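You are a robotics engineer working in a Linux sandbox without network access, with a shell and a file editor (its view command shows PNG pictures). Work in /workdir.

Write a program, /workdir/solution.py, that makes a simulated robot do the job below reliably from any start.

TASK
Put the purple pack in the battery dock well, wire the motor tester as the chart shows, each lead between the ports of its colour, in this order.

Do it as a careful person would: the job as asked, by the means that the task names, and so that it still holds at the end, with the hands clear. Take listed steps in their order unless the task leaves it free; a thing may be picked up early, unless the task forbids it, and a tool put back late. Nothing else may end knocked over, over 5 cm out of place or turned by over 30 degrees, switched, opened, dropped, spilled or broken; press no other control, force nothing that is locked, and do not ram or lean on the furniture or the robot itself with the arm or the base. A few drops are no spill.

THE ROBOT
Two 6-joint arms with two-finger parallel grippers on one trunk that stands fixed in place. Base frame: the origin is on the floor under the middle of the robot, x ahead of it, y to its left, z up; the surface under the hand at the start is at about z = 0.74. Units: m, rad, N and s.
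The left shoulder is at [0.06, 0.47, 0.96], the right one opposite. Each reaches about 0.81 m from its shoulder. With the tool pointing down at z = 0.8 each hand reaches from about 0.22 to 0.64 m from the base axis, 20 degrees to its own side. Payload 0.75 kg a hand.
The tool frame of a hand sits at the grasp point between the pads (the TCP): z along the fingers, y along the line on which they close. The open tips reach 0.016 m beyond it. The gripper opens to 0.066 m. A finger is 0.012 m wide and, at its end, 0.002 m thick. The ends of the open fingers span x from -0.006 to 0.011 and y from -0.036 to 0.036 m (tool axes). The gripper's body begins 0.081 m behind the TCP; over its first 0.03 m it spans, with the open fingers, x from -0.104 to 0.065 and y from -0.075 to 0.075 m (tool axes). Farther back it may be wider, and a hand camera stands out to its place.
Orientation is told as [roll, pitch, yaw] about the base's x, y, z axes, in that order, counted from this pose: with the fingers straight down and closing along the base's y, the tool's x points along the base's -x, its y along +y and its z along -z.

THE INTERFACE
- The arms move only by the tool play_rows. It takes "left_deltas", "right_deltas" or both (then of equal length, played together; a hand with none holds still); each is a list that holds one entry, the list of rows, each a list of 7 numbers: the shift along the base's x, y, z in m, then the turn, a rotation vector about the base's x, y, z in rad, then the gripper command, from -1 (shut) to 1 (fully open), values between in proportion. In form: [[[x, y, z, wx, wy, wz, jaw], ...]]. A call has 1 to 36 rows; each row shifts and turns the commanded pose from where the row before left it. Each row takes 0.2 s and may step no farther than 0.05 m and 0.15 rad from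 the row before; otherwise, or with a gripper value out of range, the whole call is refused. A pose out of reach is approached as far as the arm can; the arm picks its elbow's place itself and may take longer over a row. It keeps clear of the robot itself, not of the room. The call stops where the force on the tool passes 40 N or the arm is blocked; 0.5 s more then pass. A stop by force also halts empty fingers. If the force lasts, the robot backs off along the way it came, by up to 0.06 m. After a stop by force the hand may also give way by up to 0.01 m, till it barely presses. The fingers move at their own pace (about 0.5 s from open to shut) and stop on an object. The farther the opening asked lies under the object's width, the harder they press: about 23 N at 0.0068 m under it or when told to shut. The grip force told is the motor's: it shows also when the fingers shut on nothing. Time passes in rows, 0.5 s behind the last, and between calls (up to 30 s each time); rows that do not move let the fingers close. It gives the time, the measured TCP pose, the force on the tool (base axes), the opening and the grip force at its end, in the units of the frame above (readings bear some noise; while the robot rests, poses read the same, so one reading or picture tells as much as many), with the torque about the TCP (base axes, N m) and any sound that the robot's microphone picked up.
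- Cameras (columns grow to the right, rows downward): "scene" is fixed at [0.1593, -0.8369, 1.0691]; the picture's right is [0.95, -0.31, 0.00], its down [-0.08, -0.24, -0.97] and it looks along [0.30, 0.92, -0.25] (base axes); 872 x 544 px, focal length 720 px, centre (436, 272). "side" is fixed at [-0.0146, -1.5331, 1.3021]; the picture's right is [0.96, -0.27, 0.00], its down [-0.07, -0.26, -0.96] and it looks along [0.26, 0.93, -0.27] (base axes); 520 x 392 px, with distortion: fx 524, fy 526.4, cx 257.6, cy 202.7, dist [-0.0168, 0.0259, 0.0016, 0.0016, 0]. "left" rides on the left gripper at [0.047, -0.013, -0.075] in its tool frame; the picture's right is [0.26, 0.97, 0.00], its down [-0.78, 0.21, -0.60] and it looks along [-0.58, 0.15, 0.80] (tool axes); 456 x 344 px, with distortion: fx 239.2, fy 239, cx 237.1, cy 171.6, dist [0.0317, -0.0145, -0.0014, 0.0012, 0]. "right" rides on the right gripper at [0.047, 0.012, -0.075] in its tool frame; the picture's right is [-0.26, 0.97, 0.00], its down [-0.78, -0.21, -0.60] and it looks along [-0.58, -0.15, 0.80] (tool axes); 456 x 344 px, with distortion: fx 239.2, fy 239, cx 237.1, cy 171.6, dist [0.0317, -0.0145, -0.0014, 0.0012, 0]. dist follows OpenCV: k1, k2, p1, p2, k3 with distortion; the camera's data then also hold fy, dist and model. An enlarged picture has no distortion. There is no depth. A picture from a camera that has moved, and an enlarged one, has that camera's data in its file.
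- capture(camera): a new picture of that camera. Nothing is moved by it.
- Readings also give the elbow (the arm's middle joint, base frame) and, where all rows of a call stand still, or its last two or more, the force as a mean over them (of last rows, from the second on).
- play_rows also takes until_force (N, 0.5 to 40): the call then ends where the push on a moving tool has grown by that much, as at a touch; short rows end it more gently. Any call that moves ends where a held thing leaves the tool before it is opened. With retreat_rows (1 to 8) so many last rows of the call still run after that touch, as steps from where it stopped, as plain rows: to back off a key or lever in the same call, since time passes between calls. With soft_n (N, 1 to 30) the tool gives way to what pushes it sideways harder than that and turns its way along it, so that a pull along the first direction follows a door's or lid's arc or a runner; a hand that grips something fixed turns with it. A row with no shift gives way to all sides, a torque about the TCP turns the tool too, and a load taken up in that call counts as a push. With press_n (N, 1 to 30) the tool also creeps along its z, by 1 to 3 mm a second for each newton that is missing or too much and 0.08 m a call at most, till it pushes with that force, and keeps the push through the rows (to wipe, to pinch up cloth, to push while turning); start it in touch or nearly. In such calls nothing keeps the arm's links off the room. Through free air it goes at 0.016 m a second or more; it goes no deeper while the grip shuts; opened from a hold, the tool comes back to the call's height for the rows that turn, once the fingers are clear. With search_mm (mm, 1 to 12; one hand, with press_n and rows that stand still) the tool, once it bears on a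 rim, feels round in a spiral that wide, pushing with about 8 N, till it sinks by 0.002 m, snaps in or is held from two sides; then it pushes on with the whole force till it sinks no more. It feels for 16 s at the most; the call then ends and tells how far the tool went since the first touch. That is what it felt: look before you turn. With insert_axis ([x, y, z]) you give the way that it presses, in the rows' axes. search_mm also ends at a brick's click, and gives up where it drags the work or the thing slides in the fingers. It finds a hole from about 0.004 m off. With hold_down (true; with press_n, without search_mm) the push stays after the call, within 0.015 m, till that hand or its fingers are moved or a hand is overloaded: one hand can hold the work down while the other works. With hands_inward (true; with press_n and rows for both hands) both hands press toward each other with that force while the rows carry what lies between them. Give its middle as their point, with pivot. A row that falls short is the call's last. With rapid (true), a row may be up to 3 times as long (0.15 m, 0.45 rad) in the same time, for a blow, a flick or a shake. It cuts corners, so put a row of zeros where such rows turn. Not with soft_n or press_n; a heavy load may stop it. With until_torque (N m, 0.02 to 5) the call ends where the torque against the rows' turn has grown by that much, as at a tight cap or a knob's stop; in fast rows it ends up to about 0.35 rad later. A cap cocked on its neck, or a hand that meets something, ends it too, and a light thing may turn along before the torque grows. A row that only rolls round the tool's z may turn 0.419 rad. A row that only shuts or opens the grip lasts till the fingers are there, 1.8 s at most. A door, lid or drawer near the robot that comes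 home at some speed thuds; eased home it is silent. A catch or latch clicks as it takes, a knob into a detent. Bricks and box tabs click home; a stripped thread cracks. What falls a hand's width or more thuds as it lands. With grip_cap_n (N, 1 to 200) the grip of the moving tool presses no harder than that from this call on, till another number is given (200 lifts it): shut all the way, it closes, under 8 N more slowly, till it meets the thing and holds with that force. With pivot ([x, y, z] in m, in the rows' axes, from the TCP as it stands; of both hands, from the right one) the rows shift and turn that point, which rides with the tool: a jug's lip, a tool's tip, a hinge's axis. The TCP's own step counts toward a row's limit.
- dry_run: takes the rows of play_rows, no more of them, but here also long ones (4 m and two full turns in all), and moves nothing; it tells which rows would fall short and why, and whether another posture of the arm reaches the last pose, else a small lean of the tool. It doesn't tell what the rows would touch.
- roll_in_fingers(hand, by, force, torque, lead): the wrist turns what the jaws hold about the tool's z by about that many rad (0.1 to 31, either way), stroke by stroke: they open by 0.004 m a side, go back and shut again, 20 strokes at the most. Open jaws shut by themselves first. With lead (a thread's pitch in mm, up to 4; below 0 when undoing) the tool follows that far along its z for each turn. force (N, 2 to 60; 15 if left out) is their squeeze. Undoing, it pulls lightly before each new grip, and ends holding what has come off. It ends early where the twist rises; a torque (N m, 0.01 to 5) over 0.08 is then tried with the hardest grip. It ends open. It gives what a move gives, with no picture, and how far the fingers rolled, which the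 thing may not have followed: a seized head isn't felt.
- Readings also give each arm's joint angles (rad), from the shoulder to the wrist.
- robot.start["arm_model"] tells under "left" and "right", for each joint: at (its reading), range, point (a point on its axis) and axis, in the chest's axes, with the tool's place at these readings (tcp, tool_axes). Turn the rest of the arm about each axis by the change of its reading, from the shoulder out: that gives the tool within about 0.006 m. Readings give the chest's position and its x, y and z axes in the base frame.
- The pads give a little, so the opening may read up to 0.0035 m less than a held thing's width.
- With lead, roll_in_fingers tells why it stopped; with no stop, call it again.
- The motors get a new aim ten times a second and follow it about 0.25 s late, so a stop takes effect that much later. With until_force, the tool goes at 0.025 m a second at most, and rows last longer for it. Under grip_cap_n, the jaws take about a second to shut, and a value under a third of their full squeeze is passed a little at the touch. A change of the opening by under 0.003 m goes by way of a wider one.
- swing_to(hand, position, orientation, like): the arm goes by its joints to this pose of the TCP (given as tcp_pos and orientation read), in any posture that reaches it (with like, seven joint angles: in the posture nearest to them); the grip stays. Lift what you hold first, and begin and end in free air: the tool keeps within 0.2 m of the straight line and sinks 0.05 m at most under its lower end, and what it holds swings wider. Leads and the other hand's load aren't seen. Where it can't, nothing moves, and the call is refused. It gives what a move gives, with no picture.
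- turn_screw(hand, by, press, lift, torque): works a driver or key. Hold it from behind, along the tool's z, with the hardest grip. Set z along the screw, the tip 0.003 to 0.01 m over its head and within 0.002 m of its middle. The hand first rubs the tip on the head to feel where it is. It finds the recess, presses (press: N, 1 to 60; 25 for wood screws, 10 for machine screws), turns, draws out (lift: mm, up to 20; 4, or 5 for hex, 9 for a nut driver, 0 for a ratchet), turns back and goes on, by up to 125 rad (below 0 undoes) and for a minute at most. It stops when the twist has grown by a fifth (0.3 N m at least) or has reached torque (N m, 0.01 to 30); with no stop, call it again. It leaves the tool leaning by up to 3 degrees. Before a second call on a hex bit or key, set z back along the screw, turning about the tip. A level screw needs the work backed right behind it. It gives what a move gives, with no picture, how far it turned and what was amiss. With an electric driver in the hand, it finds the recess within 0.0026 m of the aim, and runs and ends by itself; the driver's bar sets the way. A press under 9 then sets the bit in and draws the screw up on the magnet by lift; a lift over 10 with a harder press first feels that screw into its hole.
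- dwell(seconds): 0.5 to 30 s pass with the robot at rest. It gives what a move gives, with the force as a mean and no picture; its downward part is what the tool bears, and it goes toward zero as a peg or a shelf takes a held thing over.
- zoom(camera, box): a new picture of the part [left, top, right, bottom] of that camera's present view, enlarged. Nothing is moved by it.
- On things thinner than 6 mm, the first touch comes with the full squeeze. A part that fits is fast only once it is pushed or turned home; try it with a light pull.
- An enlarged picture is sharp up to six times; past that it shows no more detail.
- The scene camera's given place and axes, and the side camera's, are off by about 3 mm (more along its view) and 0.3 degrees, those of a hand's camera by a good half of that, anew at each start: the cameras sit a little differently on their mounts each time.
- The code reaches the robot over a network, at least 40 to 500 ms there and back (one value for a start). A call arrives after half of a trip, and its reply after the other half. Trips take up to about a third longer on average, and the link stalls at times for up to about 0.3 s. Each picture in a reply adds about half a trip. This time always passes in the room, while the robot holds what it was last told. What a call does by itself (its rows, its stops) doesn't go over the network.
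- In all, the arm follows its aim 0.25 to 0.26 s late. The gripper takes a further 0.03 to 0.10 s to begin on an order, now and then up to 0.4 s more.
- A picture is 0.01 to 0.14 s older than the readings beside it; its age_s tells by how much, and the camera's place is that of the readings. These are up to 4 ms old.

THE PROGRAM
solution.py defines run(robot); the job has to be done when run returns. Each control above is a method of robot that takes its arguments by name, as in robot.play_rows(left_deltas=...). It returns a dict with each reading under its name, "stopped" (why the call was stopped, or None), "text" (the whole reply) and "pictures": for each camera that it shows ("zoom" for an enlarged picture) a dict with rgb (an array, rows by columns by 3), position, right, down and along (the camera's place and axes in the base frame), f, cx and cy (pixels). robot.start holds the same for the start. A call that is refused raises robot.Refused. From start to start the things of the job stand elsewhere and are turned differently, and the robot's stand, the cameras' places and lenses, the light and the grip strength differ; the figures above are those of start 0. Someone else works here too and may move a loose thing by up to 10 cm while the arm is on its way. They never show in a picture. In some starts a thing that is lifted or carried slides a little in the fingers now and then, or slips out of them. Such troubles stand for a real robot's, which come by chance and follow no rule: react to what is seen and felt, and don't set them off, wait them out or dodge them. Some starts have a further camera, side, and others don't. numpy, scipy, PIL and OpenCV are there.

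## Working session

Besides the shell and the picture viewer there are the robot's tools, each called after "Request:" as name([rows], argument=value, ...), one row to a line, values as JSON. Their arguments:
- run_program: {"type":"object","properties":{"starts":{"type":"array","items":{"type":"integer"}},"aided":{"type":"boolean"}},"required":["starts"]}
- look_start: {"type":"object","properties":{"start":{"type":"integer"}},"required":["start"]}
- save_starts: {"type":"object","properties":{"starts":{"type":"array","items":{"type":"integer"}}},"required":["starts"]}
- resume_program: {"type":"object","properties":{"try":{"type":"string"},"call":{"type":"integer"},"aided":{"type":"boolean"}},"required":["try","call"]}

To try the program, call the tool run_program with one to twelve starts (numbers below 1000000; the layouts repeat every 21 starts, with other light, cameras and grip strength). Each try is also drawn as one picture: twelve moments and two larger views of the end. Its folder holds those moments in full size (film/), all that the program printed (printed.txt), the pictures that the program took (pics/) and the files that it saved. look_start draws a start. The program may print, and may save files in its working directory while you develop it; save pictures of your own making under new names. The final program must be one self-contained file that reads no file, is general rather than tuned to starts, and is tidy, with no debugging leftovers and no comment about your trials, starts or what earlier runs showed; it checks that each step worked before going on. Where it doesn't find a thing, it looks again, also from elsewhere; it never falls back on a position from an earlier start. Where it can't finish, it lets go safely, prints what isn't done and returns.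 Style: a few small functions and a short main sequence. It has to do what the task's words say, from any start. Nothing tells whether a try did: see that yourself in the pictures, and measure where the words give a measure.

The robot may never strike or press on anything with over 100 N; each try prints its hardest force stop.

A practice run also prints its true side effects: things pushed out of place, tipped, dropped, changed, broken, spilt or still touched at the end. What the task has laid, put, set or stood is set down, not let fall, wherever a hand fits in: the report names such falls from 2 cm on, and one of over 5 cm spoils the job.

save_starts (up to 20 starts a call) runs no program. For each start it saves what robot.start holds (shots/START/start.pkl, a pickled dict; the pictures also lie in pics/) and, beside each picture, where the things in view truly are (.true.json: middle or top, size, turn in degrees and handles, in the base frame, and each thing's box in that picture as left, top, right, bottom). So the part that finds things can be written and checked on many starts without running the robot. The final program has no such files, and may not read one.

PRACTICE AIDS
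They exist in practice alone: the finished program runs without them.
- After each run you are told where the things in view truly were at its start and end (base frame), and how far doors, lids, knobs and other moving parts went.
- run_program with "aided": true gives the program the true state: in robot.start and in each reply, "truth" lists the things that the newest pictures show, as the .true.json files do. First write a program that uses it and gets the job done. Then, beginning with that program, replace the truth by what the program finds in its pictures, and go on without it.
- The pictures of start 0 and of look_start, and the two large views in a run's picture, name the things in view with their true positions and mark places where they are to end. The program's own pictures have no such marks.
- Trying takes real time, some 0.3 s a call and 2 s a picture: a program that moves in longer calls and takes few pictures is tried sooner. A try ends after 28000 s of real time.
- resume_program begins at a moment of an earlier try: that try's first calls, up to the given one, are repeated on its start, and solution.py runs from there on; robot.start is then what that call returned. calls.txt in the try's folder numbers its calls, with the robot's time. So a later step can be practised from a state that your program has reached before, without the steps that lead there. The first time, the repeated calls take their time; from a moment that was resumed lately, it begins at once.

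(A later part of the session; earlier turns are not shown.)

```bash
cd /workdir/src; cat c_plug.py d_arm.py
```

```text
# ---------------------------------------------------------------- seeing plugs

HUES = dict(orange=-45, yellow=-83, blue=128, red=-4, purple=53)
FRONT, REAR, TAIL = 14 * MM, -10 * MM, -19 * MM


def rings(power, *sections):
    """The vertices of a convex part, from its sections (z, half thickness, half width) in mm."""
    a = np.arange(24) * np.pi / 12
    x, y = (np.sign(c) * np.abs(c)**power for c in (np.cos(a), np.sin(a)))
    return np.concatenate([np.c_[x * s[1], y * s[-1], np.full(24, s[0])] for s in sections]) * MM


RELIEF = rings(1, (-10, 3.75), (-19, 2.35))
ROUND = rings(1, (14, 5.3), (13.4, 5.9), (-9.1, 5.9), (-10, 5))
FLAT = rings(0.27, (14, 4.4, 7.6), (13.6, 4.8, 8), (-9.1, 4.8, 8), (-10, 3.9, 7.1))
JACK = ROUND, RELIEF, rings(1, (14, 1.75), (25.9, 1.75), (27.9, 0.7))
BARREL = ROUND, RELIEF, rings(1, (14, 2.75), (21.8, 2.75), (23, 1.5))
USB = FLAT, RELIEF, rings(0.15, (14, 2.25, 6), (21.5, 2.25, 6), (23, 1, 5))
SHAPES = dict(white=USB, orange=JACK, yellow=JACK, blue=JACK, red=BARREL, black=BARREL)


@dataclass
class Plug:
    """A plug's pose: p lies on its axis in the body, z points to the pin, y along the body's width."""
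    colour: str
    p: np.ndarray
    R: np.ndarray
    score: float = 0

    @property
    def axis(self):
        return self.R[:, 2]

    @property
    def keyed(self):
        return SHAPES[self.colour] is USB

    @property
    def size(self):
        """The body's half thickness and half width, and how far the pin's tip is from p."""
        body, _, pin = SHAPES[self.colour]
        return body[:, 0].max(), body[:, 1].max(), pin[:, 2].max()

    @property
    def tip(self):
        return self.p + self.axis * self.size[2]

    def within(self, p, R):
        return Plug(self.colour, R.T @ (self.p - p), R.T @ self.R, self.score)

    @property
    def slant(self):
        """For a plug told in a tool's frame: the degrees between its axis and the fingers."""
        return np.degrees(np.arctan2(self.axis[0], self.axis[2]))

    @property
    def girth(self):
        """For a plug told in a tool's frame: its width between the pads."""
        return 2 * self.size[int(abs(self.R[1, 1]) > 0.7)]

    def gripped(self, girth):
        """For a plug told in a tool's frame: its pose once the pads have shut to this width on it."""
        on_edge = girth < 2 * self.size[1] - 4 * MM
        return Plug(self.colour, self.p * [1, 0, 1], rot_y(np.radians(self.slant)) @ rot_z(on_edge * np.pi / 2))


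def tints(view):
    """Saturation, hue and brightness of each pixel, with the mat as the white balance."""
    log = np.log(view.rgb.astype(np.float32) + 10)
    mat = log[(greenness(view.rgb) > 0.7) & (view.free > 0)]
    log -= np.median(mat, 0) if len(mat) > 500 else np.log([132, 164, 130])
    chroma = (log[..., 0] - log[..., 1] - 0.26) + 1j * (log[..., 2] - log[..., 1] - 0.14)
    return np.abs(chroma), np.angle(chroma, deg=True), log.mean(2)


def likeness(view, colour):
    saturation, hue, light = tints(view)
    if colour == "white":
        return ramp(saturation, 0.2, 0.1) * ramp(light, -0.5, 0.5)
    if colour == "black":
        return ramp(saturation, 0.45, 0.3) * ramp(light, -0.35, -0.95)
    least = 0.3 if colour in ("orange", "blue") else 0.2
    return ramp(saturation, least, least + 0.2) * ramp(np.abs(hue - HUES[colour]), 24, 14)


def corners(box):
    return np.array(list(itertools.product(box[0:2], box[2:4], box[4:6])))


def colour_map(view, colour, lookalikes):
    """Two layers: how like the colour each pixel is, and whether the pixel counts."""
    rays = view.ray(np.dstack(np.indices(view.free.shape)[::-1]))
    below = view.p[:2] - rays[..., :2] * view.p[2] / np.minimum(rays[..., 2:], -1e-3)
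    counts = view.free * ((below > WORKTOP[0::2]) & (below < WORKTOP[1::2])).all(2)
    for points in lookalikes:
        if ((points - view.p) @ view.R[:, 2]).min() > 0.01:
            cv2.fillConvexPoly(counts, cv2.convexHull(np.int32(view.pixel(points))), 0)
    like = np.float32(likeness(view, colour) * counts)
    if colour == "black":
        highlight = np.ones((int(5 * MM * view.f / view.p[2]) | 1,) * 2)
        like = cv2.morphologyEx(like, cv2.MORPH_CLOSE, highlight)
    return np.dstack([like * counts, counts]).astype(np.float32)


def template(colour):
    """Groups of points (along, sideways): the body and the tail, then four that lie outside the plug."""
    wide = SHAPES[colour] is USB
    side = 10.5 if wide else 8.5
    groups = [itertools.product((-8, -3, 2, 7, 12), (-3.8, 0, 3.8)), [(z, 0) for z in (-13, -16, -20, -24)],
              [(z, side) for z in (-7, -1, 5, 11)], [(z, -side) for z in (-7, -1, 5, 11)],
              [(-15, -6.5), (-15, 6.5), (-22, -5.5), (-22, 5.5)], [(26 if wide else 17.5, y) for y in (-4.5, -3, 3, 4.5)]]
    groups = [list(group) for group in groups]
    return np.concatenate(groups) * MM, np.repeat(np.eye(6), [len(group) for group in groups], 0)


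def direction(azimuth, dip):
    return np.stack([np.cos(azimuth) * np.cos(dip), np.sin(azimuth) * np.cos(dip), -np.sin(dip)], -1)


def ground(points, solids):
    """The height of what lies under each point."""
    x, y = points[..., :1], points[..., 1:2]
    inside = (x > solids[:, 0]) & (x < solids[:, 1]) & (y > solids[:, 2]) & (y < solids[:, 3])
    return (inside * solids[:, 5]).max(-1)


def template_score(guesses, colour, views, maps, solids):
    """Rates guesses (x, y, z, azimuth, dip) by their colours in the views that show them, and by how they rest."""
    points, groups = template(colour)
    flat = guesses.reshape(-1, 5)
    p, axis = flat[:, :3], direction(flat[:, 3], flat[:, 4])
    total, seen = np.zeros(len(p)), np.full(len(p), 0.2 * np.sqrt(len(views)))
    for view, layers in zip(views, maps):
        i = np.flatnonzero(view.shows(p))
        side = unit(np.cross(axis[i], p[i] - view.p))
        places = p[i, None] + axis[i, None] * points[:, :1] + side[:, None] * points[:, 1:]
        values = sample(layers, view.pixel(places), cv2.BORDER_CONSTANT)
        sums, counts = values[..., 0] @ groups, values[..., 1] @ groups
        mean = (sums + 0.1) / (counts + 0.3)
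        fit = 0.75 * mean[:, 0] + 0.25 * mean[:, 1] - 0.35 * mean[:, 2:].max(1) - 0.65 * mean[:, 2:].mean(1)
        weight = (counts[:, 0] / groups[:, 0].sum())**3 * ~hidden(p[i], view.p, solids)
        total[i] += (fit - 0.25) * weight
        seen[i] += weight
    ends = p[:, None] + axis[:, None] * [[REAR], [FRONT], [22 * MM]]
    air = (ends[..., 2] - ground(ends, solids) - mm(5, 5, 1)).min(1)
    total -= 0.08 * ramp(air, 0, 0.03) + ramp(air, -0.001, -0.008) + 0.06 * np.abs(flat[:, 4])
    return (total / seen).reshape(guesses.shape[:-1])


def blobs(view, layers, count=7):
    """Rays to the patches that are as thick as a plug's body."""
    radius = 4 * MM * view.f / view.p[2]
    core, halo = (cv2.GaussianBlur(layers[..., 0], (0, 0), radius * k) for k in (0.7, 2.5))
    strength = core - 0.8 * halo
    peaks = np.argwhere((strength > 0.1) & (strength == cv2.dilate(strength, np.ones((int(4 * radius) | 1,) * 2))))
    return view.ray(peaks[np.argsort(-strength[tuple(peaks.T)])[:count], ::-1].astype(float))


def find_plugs(views, colour, solids, lookalikes, region):
    """The plugs of this colour that the views show within the region (least and greatest x and y)."""
    maps, rng = [colour_map(view, colour, lookalikes) for view in views], np.random.default_rng(0)
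    poses = np.array(list(itertools.product(mm(5.5, 13, 21, 30, 40), np.arange(20) * np.pi / 10, (0, 0.4, 0.8, 1.2))))
    seeds = []

    def score(guesses):
        return template_score(guesses, colour, views, maps, solids)

    for view, layers in zip(views, maps):
        for ray in blobs(view, layers):
            p = view.p + ray * (poses[:, :1] - view.p[2]) / min(ray[2], -1e-3)
            guesses = np.c_[p, poses[:, 1:]][((p[:, :2] > region[0::2]) & (p[:, :2] < region[1::2])).all(1)]
            if len(guesses):
                seeds += list(guesses[np.argsort(-score(guesses))[:3]])
    if not seeds:
        return []
    guesses = np.array(seeds)
    for k in range(8):
        guesses, scores = climb(guesses, score, np.array([0.003, 0.003, 0.003, 0.2, 0.15]) * 0.78**k, rng)
        guesses, scores = guesses[np.argsort(-scores)], np.sort(scores)[::-1]
        rivals = np.tril(np.linalg.norm(guesses[:, None, :3] - guesses[:, :3], axis=2) < 0.02, -1).sum(1)
        keep = np.flatnonzero(rivals < (6 if k < 7 else 1))[:36]
        guesses, scores = guesses[keep], scores[keep]
    return [Plug(colour, guess[:3], frame(direction(*guess[3:]), rot_z(guess[3])[:, 1]), value)
            for guess, value in zip(guesses, scores) if value > 0.12]


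def outline(view, plug, spacing=1.2 * MM):
    """Points on the plug's silhouette, their outward normals in the picture, and their weights."""
    parts = [plug.p + vertices @ plug.R.T for vertices in SHAPES[plug.colour]]
    hulls = [part[cv2.convexHull(np.float32(view.pixel(part)), returnPoints=False)[:, 0]] for part in parts]
    polygons = [view.pixel(hull) for hull in hulls]
    sides = [np.roll(polygon, -1, 0) - polygon for polygon in polygons]
    normals = [unit(side)[:, ::-1] * [1, -1] for side in sides]
    pitch, found = spacing * view.f / np.linalg.norm(plug.p - view.p), []
    for k, hull in enumerate(hulls):
        run = np.r_[0, np.cumsum(np.linalg.norm(sides[k], axis=1))]
        where = np.interp(np.arange(pitch / 2, run[-1], pitch), run, np.arange(len(run)))
        i = where.astype(int) % len(hull)
        points = hull[i] + (np.roll(hull, -1, 0) - hull)[i] * (where % 1)[:, None]
        keep = np.ones(len(points), bool)
        for other in {0, 1, 2} - {k}:
            outside = ((view.pixel(points)[:, None] - polygons[other]) * normals[other]).sum(2).max(1)
            keep &= outside > pitch / 4
        found.append(np.c_[points, normals[k][i], np.full(len(i), 0.5 if k == 2 else 1)][keep])
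    found = np.concatenate(found)
    return found[:, :3], found[:, 3:5], found[:, 5]


def contrast(view, pixels, normals, reach):
    """How clear a colour step there is along each normal, and its raw strength."""
    at = across(view.smooth, pixels, normals, reach)
    step, level = at(1) - at(-1), (at(1) + at(-1)) / 2 + 25
    relative = step / level
    clear = np.linalg.norm(relative - 0.6 * relative.mean(2, keepdims=True), axis=2)
    return np.tanh(clear / 0.1), np.linalg.norm(step - 0.6 * step.mean(2, keepdims=True), axis=2)


def polish_plug(plug, views, prior, spread):
    """Fits the silhouette to the edges; `spread` is the prior's, in the plug's own axes."""
    axes = np.kron(np.eye(2), prior.R)
    information = axes @ np.diag(1 / np.square(spread)) @ axes.T
    for reach in (6, 4, 3, 3):
        rows, possible = [], 0
        for view in views:
            points, normals, weights = outline(view, plug)
            offsets, clear = nearest_peaks(*contrast(view, view.pixel(points), normals, reach))
            g, weights = view.gradient(points, normals), weights * view.shows(points)
            rows.append(np.c_[g, np.cross(points - plug.p, g), offsets, clear * weights])
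            possible += weights.sum()
        rows, error = np.concatenate(rows), difference((plug.p, plug.R), (prior.p, prior.R))
        step, w, _ = robust_step(rows[:, :6], rows[:, 6], rows[:, 7], error, information, reach)
        plug = Plug(plug.colour, plug.p + step[:3], rot(step[3:]) @ plug.R)
    plug.score = (w.sum() - error @ information @ error / 2) / (possible + 10)
    return plug


def edge_field(view):
    """How clearly each pixel lies on an edge, as a vector at twice the angle of the edge's normal."""
    steps = [cv2.Sobel(view.log, cv2.CV_32F, *order, ksize=1) for order in ((1, 0), (0, 1))]
    dx, dy = (step - 0.6 * step.mean(2, keepdims=True) for step in steps)
    energy = (dx * dx + dy * dy).sum(2) + 0.06**2
    return np.dstack([(dx * dx - dy * dy).sum(2), 2 * (dx * dy).sum(2)]) * (view.free / energy)[..., None]


def fit_plug(views, expected, spread):
    """The best outline fit near the expected pose; `spread` is its uncertainty in the plug's own axes."""
    rng, fields = np.random.default_rng(0), [edge_field(view) for view in views]
    outlines = [outline(view, expected) for view in views]

    def poses(guesses):
        steps = guesses.reshape(-1, 6) * spread
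        return expected.p + steps[:, :3] @ expected.R.T, expected.R @ rot(steps[:, 3:])

    def score(guesses, blur):
        (p, R), total = poses(guesses), 0
        for view, edges, (points, normals, weights) in zip(views, fields, outlines):
            places = p[:, None] + (points - expected.p) @ expected.R @ R.transpose(0, 2, 1)
            soft = cv2.GaussianBlur(edges, (0, 0), max(blur * view.f / np.linalg.norm(expected.p - view.p), 0.5))
            wanted = np.c_[normals[:, 0]**2 - normals[:, 1]**2, 2 * normals[:, 0] * normals[:, 1]]
            total += np.maximum((sample(soft, view.pixel(places)) * wanted).sum(2), 0) @ weights
        return total.reshape(guesses.shape[:-1]) - (guesses**2).sum(-1) / 4

    guesses = rng.normal(size=(4000, 6))
    guesses = guesses[np.argsort(-score(guesses, 0.4 * MM))[:30]]
    for k in range(7):
        guesses, scores = climb(guesses, lambda g: score(g, 0.35 * MM * 0.8**k), 0.3 * 0.72**k, rng)
    starts = [Plug(expected.colour, p, R) for p, R in zip(*poses(guesses[np.argsort(-scores)[:6]]))]
    return max((polish_plug(start, views, expected, spread) for start in starts), key=lambda fit: fit.score)


# ---------------------------------------------------------------- seeing the pack

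def pack_model():
    """The top of the pack; x points to its PLUS end and z = 0 is its underside."""
    rows = rectangle(0, 0, 25, 10.2, 21.3, "white", "purple", (6, 16))
    for beside in ("mat", "shade"):
        rows += rectangle(0, 0, 25, 48, 23.5, "purple", beside, (20, 10), 3)
    for colour, side in (("red", 1), ("black", -1)):
        rows += rectangle(19.5 * side, 0, 25, 5.5, 14, colour, "purple", (4, 12)) + hole(35 * side, 0, 25, 3.05)
    return np.array(rows)


PACK = pack_model()
PACK_PATCHES = dict(purple=((-44, -29, 29, 44), (-19, -9, 9, 19)), white=((-7, 7), (-19, -9, 9, 19)),
                    red=((16, 23), (-12, -4, 4, 12)), black=((-16, -23), (-12, -4, 4, 12)))


def fit_pack(view, pose, spread):
    """Score and pose of the pack, searched near the given pose; `spread` is in the pack's axes."""
    local, lever = view.within(*pose), np.diag(spread)
    lever[:3, 3:] = np.cross(lever[3:, 3:], local.p).T
    score, eye, axes, _ = locate(local, PACK, [], lever @ lever.T)
    R = view.R @ axes.T
    return score, (view.p - R @ eye, R)


def find_pack(view):
    """Score and pose of the pack that lies label up anywhere in the view."""
    rng = np.random.default_rng(0)
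    maps = {colour: cv2.GaussianBlur(likeness(view, colour) * view.free, (0, 0), 1.2) for colour in PACK_PATCHES}
    rays = view.ray(rng.permutation(np.argwhere(maps["purple"] > 0.7))[:200, ::-1].astype(float))
    if len(rays) < 100:
        return 0, None

    def score(guesses):
        total = 0
        for colour, (xs, ys) in PACK_PATCHES.items():
            spots = np.add.outer(mm(*xs), 1j * mm(*ys)).ravel() * np.exp(1j * guesses[..., 2:])
            points = np.stack([spots.real + guesses[..., :1], spots.imag + guesses[..., 1:2], 0 * spots.real + 0.025], -1)
            total += sample(maps[colour], view.pixel(points), cv2.BORDER_CONSTANT).mean(-1)
        return total

    centres = view.p + rays * (0.025 - view.p[2]) / np.minimum(rays[:, 2:], -1e-3)
    guesses = np.array([(*centre[:2], yaw) for centre in centres for yaw in np.arange(24) * np.pi / 12])
    guesses = guesses[np.argsort(-score(guesses))[:30]]
    for k in range(6):
        guesses, scores = climb(guesses, score, np.array([0.004, 0.004, 0.12]) * 0.7**k, rng)
    x, y, yaw = guesses[scores.argmax()]
    return fit_pack(view, (np.array([x, y, 0]), rot_z(yaw)), np.r_[mm(4, 4, 4), 0.06, 0.06, 0.08])


# ---------------------------------------------------------------- the arms

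LOWEST = np.array([-3.0, -1.7, 0.42, -2.9, 0.17, -3.0])
HIGHEST = np.array([3.0, 1.2, 3.0, 2.9, 2.1, 3.0])
STIFFNESS = np.array([43, 265, 227, 10.4, 37.1, 10.4])
PAD = mm(3.5, 0, 10.4)
FULL_OPENING = 66 * MM
# A finger's cross sections, from its tip up: z, least x, greatest x and thickness.
FINGER = mm((16.5, -1.5, 8.5, 2), (-20, -22.5, 16, 19), (-38, -29, 26, 30), (-70, -27, 22, 40))


def sag(q):
    """By how much the joints hang below their command."""
    hand, fore = (rot_y(q[1] + q[2]) @ rot_z(q[3]) @ rot_y(q[4]))[0, 2], np.sin(q[1] + q[2])
    return mm(0, -16 * np.sin(q[1] + KINK) - 11.5 * fore - hand, -9 * fore - 2 * hand, 0, 2 * np.cos(q[3]) * hand, 0)


def slack(load):
    """By how much friction makes the joints trail their command."""
    return mm(4.5, 6.4, 8, 3, 3.5, 5) + [0, 0.3, 0, 0, 0, 0] * np.abs(load)


def finger_sections(gap, side):
    return np.array([[(x, side * (gap / 2 + y), z) for x, y in ((x0, 0), (x1, 0), (x1, thick), (x0, thick))]
                     for z, x0, x1, thick in FINGER])


def mask_fingers(view, gap):
    for side in (-1, 1):
        sections = finger_sections(gap - 1.2 * MM, side)
        for pair in zip(sections, sections[1:]):
            hull = cv2.convexHull(np.int32(view.pixel(np.concatenate(pair))))
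            cv2.fillConvexPoly(view.free, hull, 0)
            cv2.polylines(view.free, [hull], True, 0, 4)


class Arm:
    """One arm, moved in the bench frame.

    `errors` is estimated from the pictures: the six joints' offsets, the camera's shift
    and turn on its mount, and the base's place in the bench frame.
    """

    def __init__(self, robot, name, origin):
        self.robot, self.name, self.side = robot, name, -1 if name == "left" else 1
        self.errors = np.r_[np.zeros(12), -origin]
        self.covariance = np.diag(np.repeat([0.01, 0.04, 0.0025, 0.003, 0.007], 3)**2)
        self.opening, self.held, self.parked = FULL_OPENING, None, False
        self.trail, self.sounds, self.fixes = np.zeros((2, 6)), [], 0
        self.lens = robot.start["pictures"][name]
        self.read(robot.start)
        self.last_seen = self.q
        self.take_command()

    def take_command(self):
        """Sets the commanded pose outright, as the rows only ever tell changes of it."""
        self.load = sag(self.q)
        self.command, self.ways = self.q + self.load, np.zeros(6)
        p, R = self.aim = self.nominal(self.command)
        angles = Rotation.from_matrix(R @ FINGERS_DOWN).as_euler("xyz")
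        with contextlib.suppress(self.robot.Refused):
            self.read(self.robot.swing_to(hand=self.name, position=p.tolist(), orientation=angles.tolist(),
                                          like=np.insert(self.command, 2, 0).tolist()))

    def read(self, reply):
        """Takes the readings over; the tool's pose refines the rounded joint angles."""
        self.reply, self.gap = reply, reply[self.name + "_finger_gap"]
        self.sounds += [word for word in ("snap", "pop") if word in str(reply.get("heard"))]
        q = np.delete(reply[self.name + "_joint angles"], 2)
        R = Rotation.from_euler("xyz", reply[self.name + "_orientation"]).as_matrix() @ FINGERS_DOWN
        weight = np.repeat([10, 2.5], 3)
        J = jacobian(self.nominal, q) * weight[:, None]
        miss = difference((np.array(reply[self.name + "_tcp_pos"]), R), self.nominal(q)) * weight
        self.q = q + np.linalg.solve(J.T @ J + np.eye(6), J.T @ miss)

    def nominal(self, q):
        return forward(q, self.side)

    def pose(self, at=PAD, q=None, errors=None):
        """Where the point `at` of the tool truly is, and the tool's axes."""
        errors = self.errors if errors is None else errors
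        p, R = self.nominal((self.q if q is None else q) + errors[:6])
        return p + errors[12:] + R @ at, R

    def solve(self, p, R, at=PAD):
        q = inverse(p - R @ at - self.errors[12:], R, self.side)
        return np.clip(q - self.errors[:6], LOWEST, HIGHEST)

    def look(self, close=False, calibrate=True):
        """A picture from the hand's camera, placed in the bench frame; `close` enlarges the fingertips."""
        size = np.array(self.lens["rgb"].shape[1::-1] * 2, float)
        box = size * ([0.25, 0.08, 0.75, 0.58] if close else [0, 0, 1, 1])
        view = View(self.robot.zoom(camera=self.name, box=box.tolist())["pictures"]["zoom"])
        told = view.within(*self.nominal(self.q))

        def camera(errors):
            p, R = self.pose(told.p + errors[6:9], errors=errors)
            return p, R @ rot(errors[9:12]) @ told.R

        view.p, view.R = camera(self.errors)
        mask_fingers(view.within(*self.pose(np.zeros(3))), self.gap)
        view.located = calibrate and self.calibrate(view, jacobian(camera, self.errors))
        view.p, view.R = camera(self.errors)
        view.hand, view.tool = self.name, self.pose(np.zeros(3))
        return view

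    def calibrate(self, view, H):
        """One Kalman step on the errors, from where the bench appears in the view."""
        self.covariance[:6, :6] += np.eye(6) * 0.0012**2 * np.clip(np.abs(self.q - self.last_seen).max(), 0.1, 1)
        self.last_seen = self.q
        noise = np.diag(np.repeat([0.0003, 0.001], 3)**2)
        S = H @ self.covariance @ H.T + noise
        score, p, R, covariance = locate(view, BENCH, SOLIDS, 2 * S)
        if score < (25 if self.fixes < 3 else 10):
            return False
        self.fixes += 1
        gain = self.covariance @ H.T @ np.linalg.inv(S)
        left = np.linalg.inv(np.linalg.inv(covariance + noise) + np.linalg.inv(S))
        self.errors = self.errors + gain @ difference((p, R), (view.p, view.R))
        self.covariance = self.covariance - gain @ (S - left) @ gain.T
        return True

    def send(self, commands, rest=0, **options):
        """Plays the joint commands as rows."""
        rows, jaw = [], float(2 * self.opening / FULL_OPENING - 1)
        for self.command in commands:
            step = difference(self.nominal(self.command), self.aim)
            count = int(max(np.linalg.norm(step[:3]) / 0.049, np.linalg.norm(step[3:]) / 0.149)) + 1
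            step = np.round(step / count, 4)
            rows += [[*step.tolist(), jaw]] * count
            self.aim = self.aim[0] + count * step[:3], rot(count * step[3:]) @ self.aim[1]
        rows += [[0, 0, 0, 0, 0, 0, jaw]] * rest
        for first in range(0, len(rows), 36):
            self.read(self.robot.play_rows(**{self.name + "_deltas": [rows[first:first + 36]]}, **options))
            stop = self.reply["stopped"]
            if stop:
                self.take_command()
                raise Setback(stop)

    def grip(self, opening, **options):
        self.opening = opening
        self.send([], 1, **options)

    def path(self, start, p, R, at, speed):
        """Joint angles that take the point `at` along a straight line, while the wrist turns joint by joint."""
        goal = self.solve(p, R, at)
        a, b = self.pose(at, start)[0], self.pose(at, goal)[0]
        n = int(max(np.linalg.norm(b - a) / 0.04, np.abs(goal - start).max() / 0.13) / speed) + 1
        path = []
        for t in np.r_[0.35, 1:n, n - 0.35, n] / n if n > 1 else [1]:
            between = start + (goal - start) * t
            q = self.solve(a + (b - a) * t, self.pose(at, between)[1], at)
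            path.append(q if np.abs(q - between).max() < 0.7 else between)
        return path

    def follow(self, path, at=PAD, push=None):
        """Leads the joints by their sag and friction, and by what a downward push (N) takes.

        In free air, with no push given, it learns how far each joint trails either way.
        """
        lag, commands = self.command - path[0] - self.load, []
        for a, b in zip(path, path[1:]):
            self.load, way = sag(b), np.sign(np.round(b - a, 5))
            if push:
                self.load = self.load - push * jacobian(lambda q: self.pose(at, q), b)[2] / STIFFNESS
            edges = self.trail + np.outer([-1, 1], slack(self.load))
            middle, band = edges.mean(0), (edges[1] - edges[0]) / 2
            lag = middle + np.where(way != 0, way * band, np.clip(lag - middle, -0.7 * band, 0.7 * band))
            self.ways = np.where(way != 0, way, self.ways)
            commands.append(b + self.load + lag)
        self.send(commands)
        if push is None:
            short, far = (path[-1] - self.q) * [1, 1, 1, 0, 0, 0], np.abs(path[-1] - path[0]).max() > 0.1
            gain = np.where(way == [[-1], [1]], 0.6, 0.4 * far * (way != 0))
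            limit = 0.4 * slack(self.load) + 0.004
            self.trail = np.clip(self.trail + gain * short, -limit, limit)

    def move(self, *poses, at=PAD, speed=1.0):
        """Takes the point `at` of the tool through the poses."""
        path, self.parked = [self.q], False
        for p, R in poses:
            path += self.path(path[-1], p, R, at, speed)
        self.follow(path, at)
        if np.linalg.norm(difference(self.nominal(self.q), self.nominal(path[-1])) * np.repeat([1, 0.25], 3)) > 0.018:
            self.take_command()

    def nudge(self, p, R, at=PAD, push=None):
        """A small step toward the pose. The big joints turn back only where that is worth their uncertain play."""
        weight, plans = np.array([1, 1, 0.6, 0.03, 0.03, 0.03]), []
        J = jacobian(lambda q: self.pose(at, q), self.q) * weight[:, None]
        miss = difference((p, R), self.pose(at)) * weight
        for moving in itertools.product((0, 1), (0, 1), (0, 1), [1], [1], [1]):
            step = np.linalg.solve((J * moving).T @ (J * moving) + np.eye(6) * 0.005**2, (J * moving).T @ miss)
            step *= np.abs(step) > 4e-4
            doubt = slack(self.load) * np.where(step * self.ways > 0, 0.04, 0.2) * (step != 0)
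            plans.append((np.sum((J @ step - miss)**2) + np.sum((J * doubt)**2), step))
        self.follow([self.q, self.q + min(plans, key=lambda plan: plan[0])[1]], at, push)

    def settle(self, p, R, at=PAD, tolerance=MM, tries=4, push=None):
        for _ in range(tries):
            if np.linalg.norm((self.pose(at)[0] - p) * [1, 1, 0.6]) > tolerance:
                self.nudge(p, R, at, push)

    def shift(self, p, at):
        """Takes the point `at` to p and leaves the commanded orientation alone; exact while no joint turns back."""
        self.send([inverse(self.aim[0] + p - self.pose(at)[0], self.aim[1], self.side)])

    def descend(self, p, R, at):
        """Comes down to the pose on a slope, along which each joint keeps turning one way."""
        outward = unit((p - self.errors[12:] - shoulder(self.side)) * [1, 1, 0])
        slope = [(p + (outward + self.side * np.cross(UP, outward)) * aside + UP * height, R)
                 for aside, height in mm((4.5, 11), (2.6, 6), (1.3, 3.5), (0.4, 1.5), (0, 0))]
        self.move(*slope[:2], at=at, speed=0.5)
        for point, _ in slope[2:]:
            self.shift(point, at)

    def back_off(self, distance):
        p, R = self.pose()
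        self.move((p - R[:, 2] * distance, R), speed=0.5)

    def lift(self, height):
        p, R = self.pose()
        self.move((p + UP * height, R), speed=0.5)

    def touch_down(self):
        """Lowers the hand till something bears it."""
        for _ in range(45):
            p, R = self.pose()
            self.nudge(p - UP * 5 * MM, R, push=1)
            if self.pose()[0][2] > p[2] - MM:
                break
        self.nudge(*self.pose(), push=0)
```

```bash
cd /workdir/src; cat e_plan.py f_job.py
```

```text
# ---------------------------------------------------------------- planning

@dataclass
class Port:
    name: str
    colour: str
    p: np.ndarray
    filled: bool = False

    @property
    def seat(self):
        """The pose of a plug that is right home."""
        return Plug(self.colour, self.p + UP * FRONT, frame(-UP, Y))


@dataclass(order=True)
class Option:
    """A pose of an arm's pads; lower costs are better."""
    cost: float
    arm: Arm = field(compare=False, default=None)
    p: np.ndarray = field(compare=False, default=None)
    R: np.ndarray = field(compare=False, default=None)


def block(x, y, z, pitch=16):
    return np.array(list(itertools.product(*(np.linspace(a, b, (b - a) // pitch + 2) for a, b in (x, y, z))))) * MM


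def hand_points(gap, side):
    """Points on the fingers, the gripper's body and its two cameras, from the pads."""
    parts = [block((-36, 33), (-75, 75), (-96, -81), 24), block((-30, 30), (-30, 30), (-200, -130), 40),
             block((41, 65), (-12, 12), (-91, -67)) + [0, 13 * MM * side, 0],
             mm(*[(x, y, z) for x, z in ((-103, -95), (-113, -117), (-75, -100), (-50, -105)) for y in (-22, 0, 22)])]
    for sections in (finger_sections(gap, -1), finger_sections(gap, 1)):
        parts += [a + (b - a) * t for a, b in zip(sections, sections[1:]) for t in (0, 0.25, 0.5, 0.75)]
    return np.concatenate(parts) - PAD


def strain(q):
    """How near joint angles come to a stretched arm, a straight wrist or a limit."""
    easy, hard = np.array([0.8, 0.5, -1.8, -2.2, -2.5]), np.array([0.5, 0.2, -2.08, -2.85, -2.95])
    shares = (easy - [q[2], q[4], -q[4], -abs(q[3]), -abs(q[5])]) / (easy - hard)
    return np.inf if shares.max() > 1 else 2 * (np.maximum(shares, 0)**2).sum()


def crowding(bench, options, gap):
    """How near the hand comes to the table, the chart or an obstacle, for each of the options."""
    local = hand_points(gap, options[0].arm.side)
    points = np.array([option.p + local @ option.R.T for option in options], np.float32)
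    room = np.minimum(points[..., 2], 0.85 * (bench.depth - points[..., 0]) + 0.5 * points[..., 2])
    for box in np.float32(bench.obstacles):
        outside = np.maximum(box[0::2] - points, points - box[1::2])
        room = np.minimum(room, np.linalg.norm(np.maximum(outside, 0), axis=2) + np.minimum(outside.max(2), 0))
    lever = np.linalg.norm(local, axis=1)
    least = (room / lever)[:, lever > 25 * MM].min(1)
    return np.where((least < 0.04) | (room.min(1) < -0.5 * MM), np.inf, 2 * ramp(least, 0.2, 0.04)**2)


def best(bench, options, gap):
    """The option of one arm that costs least, with strain and crowding counted in."""
    options = [Option(o.cost + strain(o.arm.solve(o.p, o.R)), o.arm, o.p, o.R) for o in options if o.R[2, 2] < -0.4]
    options = sorted(o for o in options if o.cost < np.inf)[:150]
    if options:
        for option, extra in zip(options, crowding(bench, options, gap)):
            option.cost += extra
    return min(options, default=Option(np.inf))


def needed(option, what):
    if option.cost == np.inf:
        raise Setback("no pose " + what)
    return option


def plan_view(bench, arm, target, distance, heading, lean):
    """A pose from which the camera sees the target beyond the fingertips."""
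    options, ahead = [], np.array([-0.1 * distance, 0, distance])
    for spin, more, roll in itertools.product((0, -25, 25, -50, 50, -90, 90), (0, -15, 15, -30, 30), (0, -15, 15, -30, 30)):
        R = tool(heading + spin, lean + more, roll)
        options.append(Option(abs(spin) / 50 + abs(more) / 30 + abs(roll) / 30, arm, target - R @ ahead, R))
    return best(bench, options, FULL_OPENING)


def opening_for(plug):
    return 2 * plug.size[1] + 10 * MM


def plan_grasp(bench, arm, plug, loyalty=0):
    """The fingers close across the body, at a slant that spares the pivoting if there is room for that.

    Otherwise they take the plug near their tips, since it slides deeper as it is pivoted.
    """
    options, tips = [], np.concatenate([finger_sections(opening_for(plug), side)[0] for side in (-1, 1)]) - PAD
    rolls = [(side + roll, abs(roll) / 12) for side in (0, 180) for roll in (-16, -8, 0, 8, 16)]
    rolls += [(side + roll, 1 + abs(roll) / 40) for side in (90, 270) for roll in (-36, -24, -12, 0, 12, 24, 36)]
    for roll, penalty in rolls if plug.keyed else [(roll, 0) for roll in range(0, 360, 10)]:
        for slant in (40, 46, 52, 70, 80, 90, 100, 110, 120, 130):
            R = plug.R @ rot_z(np.radians(roll)) @ rot_y(-np.radians(slant))
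            shallow = (slant > 60) * (2.5 if plug.keyed else 1.2) * MM
            p = plug.p - shallow * R[:, 2]
            points = p + tips @ R.T
            lift = max(0, (ground(points, bench.solids) - points[:, 2]).max() + 0.4 * MM)
            cost = abs(slant - 46) / 40 if slant < 60 else 1.2 + ramp(slant, 90, 130)
            cost += loyalty and loyalty * np.linalg.norm(rotvec(R @ arm.pose()[1].T))
            if lift + shallow < 4.6 * MM:
                options.append(Option(cost + penalty + 2 * R[2, 1]**2 + (lift / 0.005)**2, arm, p + UP * lift, R))
    return best(bench, options, opening_for(plug))


def heading_of(R):
    return np.degrees(np.arctan2(-R[0, 1], R[1, 1]))


def plan_insertion(bench, arm, port, held=None):
    held, options = held or Plug(port.colour, PAD, rot_y(np.radians(48))), []
    for spin in (0, 180) if held.keyed else range(-80, 90, 10):
        R = tool(spin, 0) @ held.R.T
        options.append(Option((heading_of(R) / 60)**2, arm, port.seat.p + R @ (PAD - held.p), R))
    return best(bench, options, 20 * MM)


def plan_release(bench, arm, held, spots, azimuth):
    """A pose that lays the held plug on one of the spots (cost, place), pointing about that way."""
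    options = []
    for (cost, spot), spin, dip in itertools.product(spots, range(-150, 181, 30), (0, 15, 30, 45, 60)):
        axis = direction(azimuth + np.radians(spin), np.radians(dip))
        R = frame(axis, np.cross(axis, UP)) @ rot_y(-np.radians(held.slant))
        p = spot + UP * max(12 * MM, 5 * MM - held.size[2] * axis[2]) + R @ (PAD - held.p)
        options.append(Option(cost + abs(spin) / 90 + (dip / 35)**2, arm, p, R))
    return best(bench, options, opening_for(held))


EDGE_BEFORE, EDGE_AFTER = mm(-11.5, 0, 30), mm(-9.3, 0, 1.5)


def plan_pivot(bench, arm, anchor):
    """The pose in which the edge of a box has pushed the held plug's tail up against the fingers."""
    edges = [(mm(-63, y, 34), 0) for y in (100, 120, 140, 160, 180, 200, 295)]
    edges += [(bench.pack[0] + mm(-47.5, 0, 25), 0), (bench.pack[0] + mm(-15, -23, 25), 90)]
    options = []
    for (point, heading), lean, roll in itertools.product(edges, (-5, 5, 12, 20), (-20, -10, 0, 10, 20)):
        R = tool(heading, lean, roll)
        pull = 0 if anchor is None else (max(np.linalg.norm(point - anchor) - 0.11, 0) / 0.035)**2
        cost = ((lean - 5) / 15)**2 + (roll / 12)**2 + pull + (point[2] < TOP)
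        options.append(Option(cost, arm, point - R @ (EDGE_AFTER + mm(0, 0, 5) - PAD), R))
    return best(bench, options, 12 * MM)


DOCKED = mm(0, 0, 4), np.eye(3)
PACK_LIFT = 24 * MM


def pack_grips():
    """Costs and poses of the pads in the pack's frame; the fingertips stay above the dock's walls."""
    for heading, lean, along in itertools.product((0, 180), range(-32, 45, 8), (-12, 0, 12)):
        R = tool(heading, lean)
        depth = ((finger_sections(0, 1)[0] - PAD) @ R[2]).min()
        yield (lean / 45)**2 + abs(along) / 20, mm(along, 0, 14.5) - UP * depth, R


def plan_carry(bench, arm, start, goal):
    """The cheapest way to carry the pack level from one pose to the other: cost, grip and the pack's poses."""
    plans = [(np.inf, None, None)]
    yaw = np.arctan2(start[1][1, 0], start[1][0, 0])
    turn = rotvec(goal[1] @ rot_z(-yaw))[2]
    for angle in (turn, turn - 2 * np.pi * np.sign(turn)):
        steps = np.linspace(0, 1, int(abs(angle) / 0.4) + 3)
        way = [(np.r_[start[0][:2] + (goal[0] - start[0])[:2] * t, PACK_LIFT], rot_z(yaw + angle * t)) for t in steps]
        for cost, pad, axes in pack_grips():
            options = [Option(0, arm, p + R @ pad, R @ axes) for p, R in (start, *way, goal)]
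            joints = np.array([arm.solve(option.p, option.R) for option in options])
            cost += max(map(strain, joints)) + abs(angle) / 6
            if cost < min(plan[0] for plan in plans) and np.abs(np.diff(joints, axis=0)).max() < 1.2:
                plans.append((cost + crowding(bench, options, FULL_OPENING).max(), (pad, axes), way))
    return min(plans, key=lambda plan: plan[0])


def plan_pack(bench, arm, pose):
    """Grip, way and goal of the pack's next move: into the dock, or to where it can be gripped better."""
    plans = [(*plan_carry(bench, arm, pose, DOCKED), DOCKED)]
    for yaw in np.radians([0, 40, -40, 80, -80]) if plans[0][0] > 2.5 else []:
        halt = mm(20, -110, 0), rot_z(yaw)
        cost, grip, way = plan_carry(bench, arm, pose, halt)
        plans.append((cost + plan_carry(bench, arm, halt, DOCKED)[0] + 0.5, grip, way, halt))
    return min(plans, key=lambda plan: plan[0])


# ---------------------------------------------------------------- the job's state

# Keep-out zones: whatever stands beyond the mat's left end.
BEYOND = mm((-130, 0, 525, 900, 0, 45))
# The tester's display; the dock, the tester's lettering, the rims of the base plates and the chart's foot.
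LOOKALIKES = dict(black=mm((-58, -34, 86, 166, 34, 34)),
                  white=mm((-68, 68, -42, 42, 0, 16), (38, 58, 100, 168, 34, 34), (-75, -64, 66, 241, 3, 3),
                           (-75, -64, 256, 419, 3, 3), *[(95, 150, y, y + 100, 0, 0) for y in range(0, 600, 100)]))


class Bench:
    """The arms, and what is known of the things on the bench."""

    def __init__(self, arms):
        self.arms, self.pack, self.depth = arms, None, 0.1
        self.overview, self.hint, self.misses, self.rng = [], None, [], np.random.default_rng(0)
        self.leads = {colour: [Port("motor", colour, mm(x, 282, 34)), Port("tester", colour, mm(x, 212, 34))]
                      for colour, x in PORT_ROW.items()}
        self.leads["white"].reverse()
        for colour, x in SUPPLY_ROW.items():
            self.leads[colour] = [Port("tester", colour, mm(x, 92, 34)), Port("pack", colour, mm(35 * np.sign(x), 0, 29))]

    def note_docked(self, p, R):
        self.pack, self.depth = (p, R), 0.1
        for colour, x in SUPPLY_ROW.items():
            self.leads[colour][1].p[:2] = (p + R @ mm(35 * np.sign(x), 0, 25))[:2]

    @property
    def solids(self):
        return np.vstack([SOLIDS, mm(-48, 48, -23.5, 23.5, 0, 28.5)]) if self.pack else SOLIDS

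    @property
    def obstacles(self):
        """The solids, the plugs that are in, and the loops of the finished leads."""
        boxes = [*self.solids, BEYOND[0]]
        for ports in self.leads.values():
            points = np.array([port.p for port in ports if port.filled])
            if len(points):
                low, high = points.min(0) - mm(7, 7, 0), points.max(0) + mm(7, 7, 40 * len(points))
                boxes.append(np.c_[low, high].ravel())
        return np.array(boxes)

    def lookalikes(self, colour):
        """The corners of the fixed things that might be taken for a plug of this colour."""
        boxes = [mm(-27, 27, 312, 407, 0, 52), mm(-58, 58, -32, 32, 0, 29)]
        if colour in PORT_ROW:
            boxes += [mm(PORT_ROW[colour] - 10, PORT_ROW[colour] + 10, y - 16, y + 16, 34, 34) for y in (187, 307)]
        else:
            boxes += [mm(SUPPLY_ROW[colour] - 9, SUPPLY_ROW[colour] + 9, 102, 134, 34, 34)]
        return [corners(box) for box in (*boxes, *LOOKALIKES.get(colour, ()))]

    def anchor(self, colour):
        """Where the cable leaves the lead's plug that is in, if one is."""
        return next((port.seat.p - UP * TAIL for port in self.leads[colour] if port.filled), None)

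    def loose_plugs(self, views, colour, centre, reach):
        """The plugs that the views show near the centre, but for those that are in."""
        region = np.repeat(centre[:2], 2) + reach * np.array([-1, 1, -1, 1])
        seats = [port.seat.p for port in self.leads[colour] if port.filled]
        plugs = find_plugs(views, colour, self.solids, self.lookalikes(colour), region)
        return [plug for plug in plugs if all(np.linalg.norm(plug.p - seat - UP * 0.01) > 0.03 for seat in seats)]


def travel(bench, arm, p, R, at=PAD, least=0.06):
    """Parks the other arm, then goes to the pose, crossing over no lower than is safe."""
    for other in bench.arms:
        if other is not arm:
            park(bench, other)
    cross(bench, arm, p, R, at, least)


def cross(bench, arm, p, R, at, least):
    here, axes = arm.pose(at)
    for height in np.arange(least, 0.25, 0.025):
        rise, fall = ((np.r_[point[:2], max(point[2], height)], turn) for point, turn in ((here, axes), (p, R)))
        way = arm.path(arm.solve(*rise, at), *fall, at, 0.5)
        if crowding(bench, [Option(0, arm, *arm.pose(PAD, q)) for q in way], max(arm.opening, arm.gap)).max() < 1.5:
            break
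    stops = [pose for pose, end in ((rise, here), (fall, p)) if pose[0][2] > end[2] + 5 * MM]
    arm.move(*stops, (p, R), at=at)


def park(bench, arm):
    if not arm.parked:
        cross(bench, arm, np.array([0.27, -0.36 * arm.side, 1.02]) + arm.errors[12:], tool(0, 0), PAD, 0.15)
        arm.parked = True


def look_at(bench, arm, target, distance, heading, lean):
    pose = needed(plan_view(bench, arm, target, distance, heading, lean), "to look from")
    arm.opening = FULL_OPENING
    travel(bench, arm, pose.p, pose.R)
    return arm.look()


# Where each hand looks to cover its half of the bench: x, y, distance, heading and lean.
SURVEY = dict(left=[(-60, 250, 220, -10, 0), (-30, 250, 120, 5, 42), (-170, 110, 190, -40, 0), (-170, 260, 200, -90, -10),
                    (-170, 440, 210, -90, -10), (-160, 380, 190, 60, -20)],
              right=[(-60, 40, 220, 10, 0), (-30, 50, 120, 0, 42), (-170, 50, 200, 80, -10), (-170, -130, 210, 90, -10),
                     (20, -120, 200, 20, 0)])


def survey(bench, arm, vary):
    """Takes the overview of one half afresh; the pictures also calibrate the arm."""
    spots = SURVEY[arm.name] + vary * bench.rng.uniform(-1, 1, 5) * [40, 40, 20, 35, 8]
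    views = [look_at(bench, arm, mm(x, y, 0), distance * MM, heading, lean) for x, y, distance, heading, lean in spots]
    if sum(view.located for view in views) < 2:
        raise Setback("the bench cannot be made out")
    bench.overview = [view for view in bench.overview if view.hand != arm.name] + views
    return views
```

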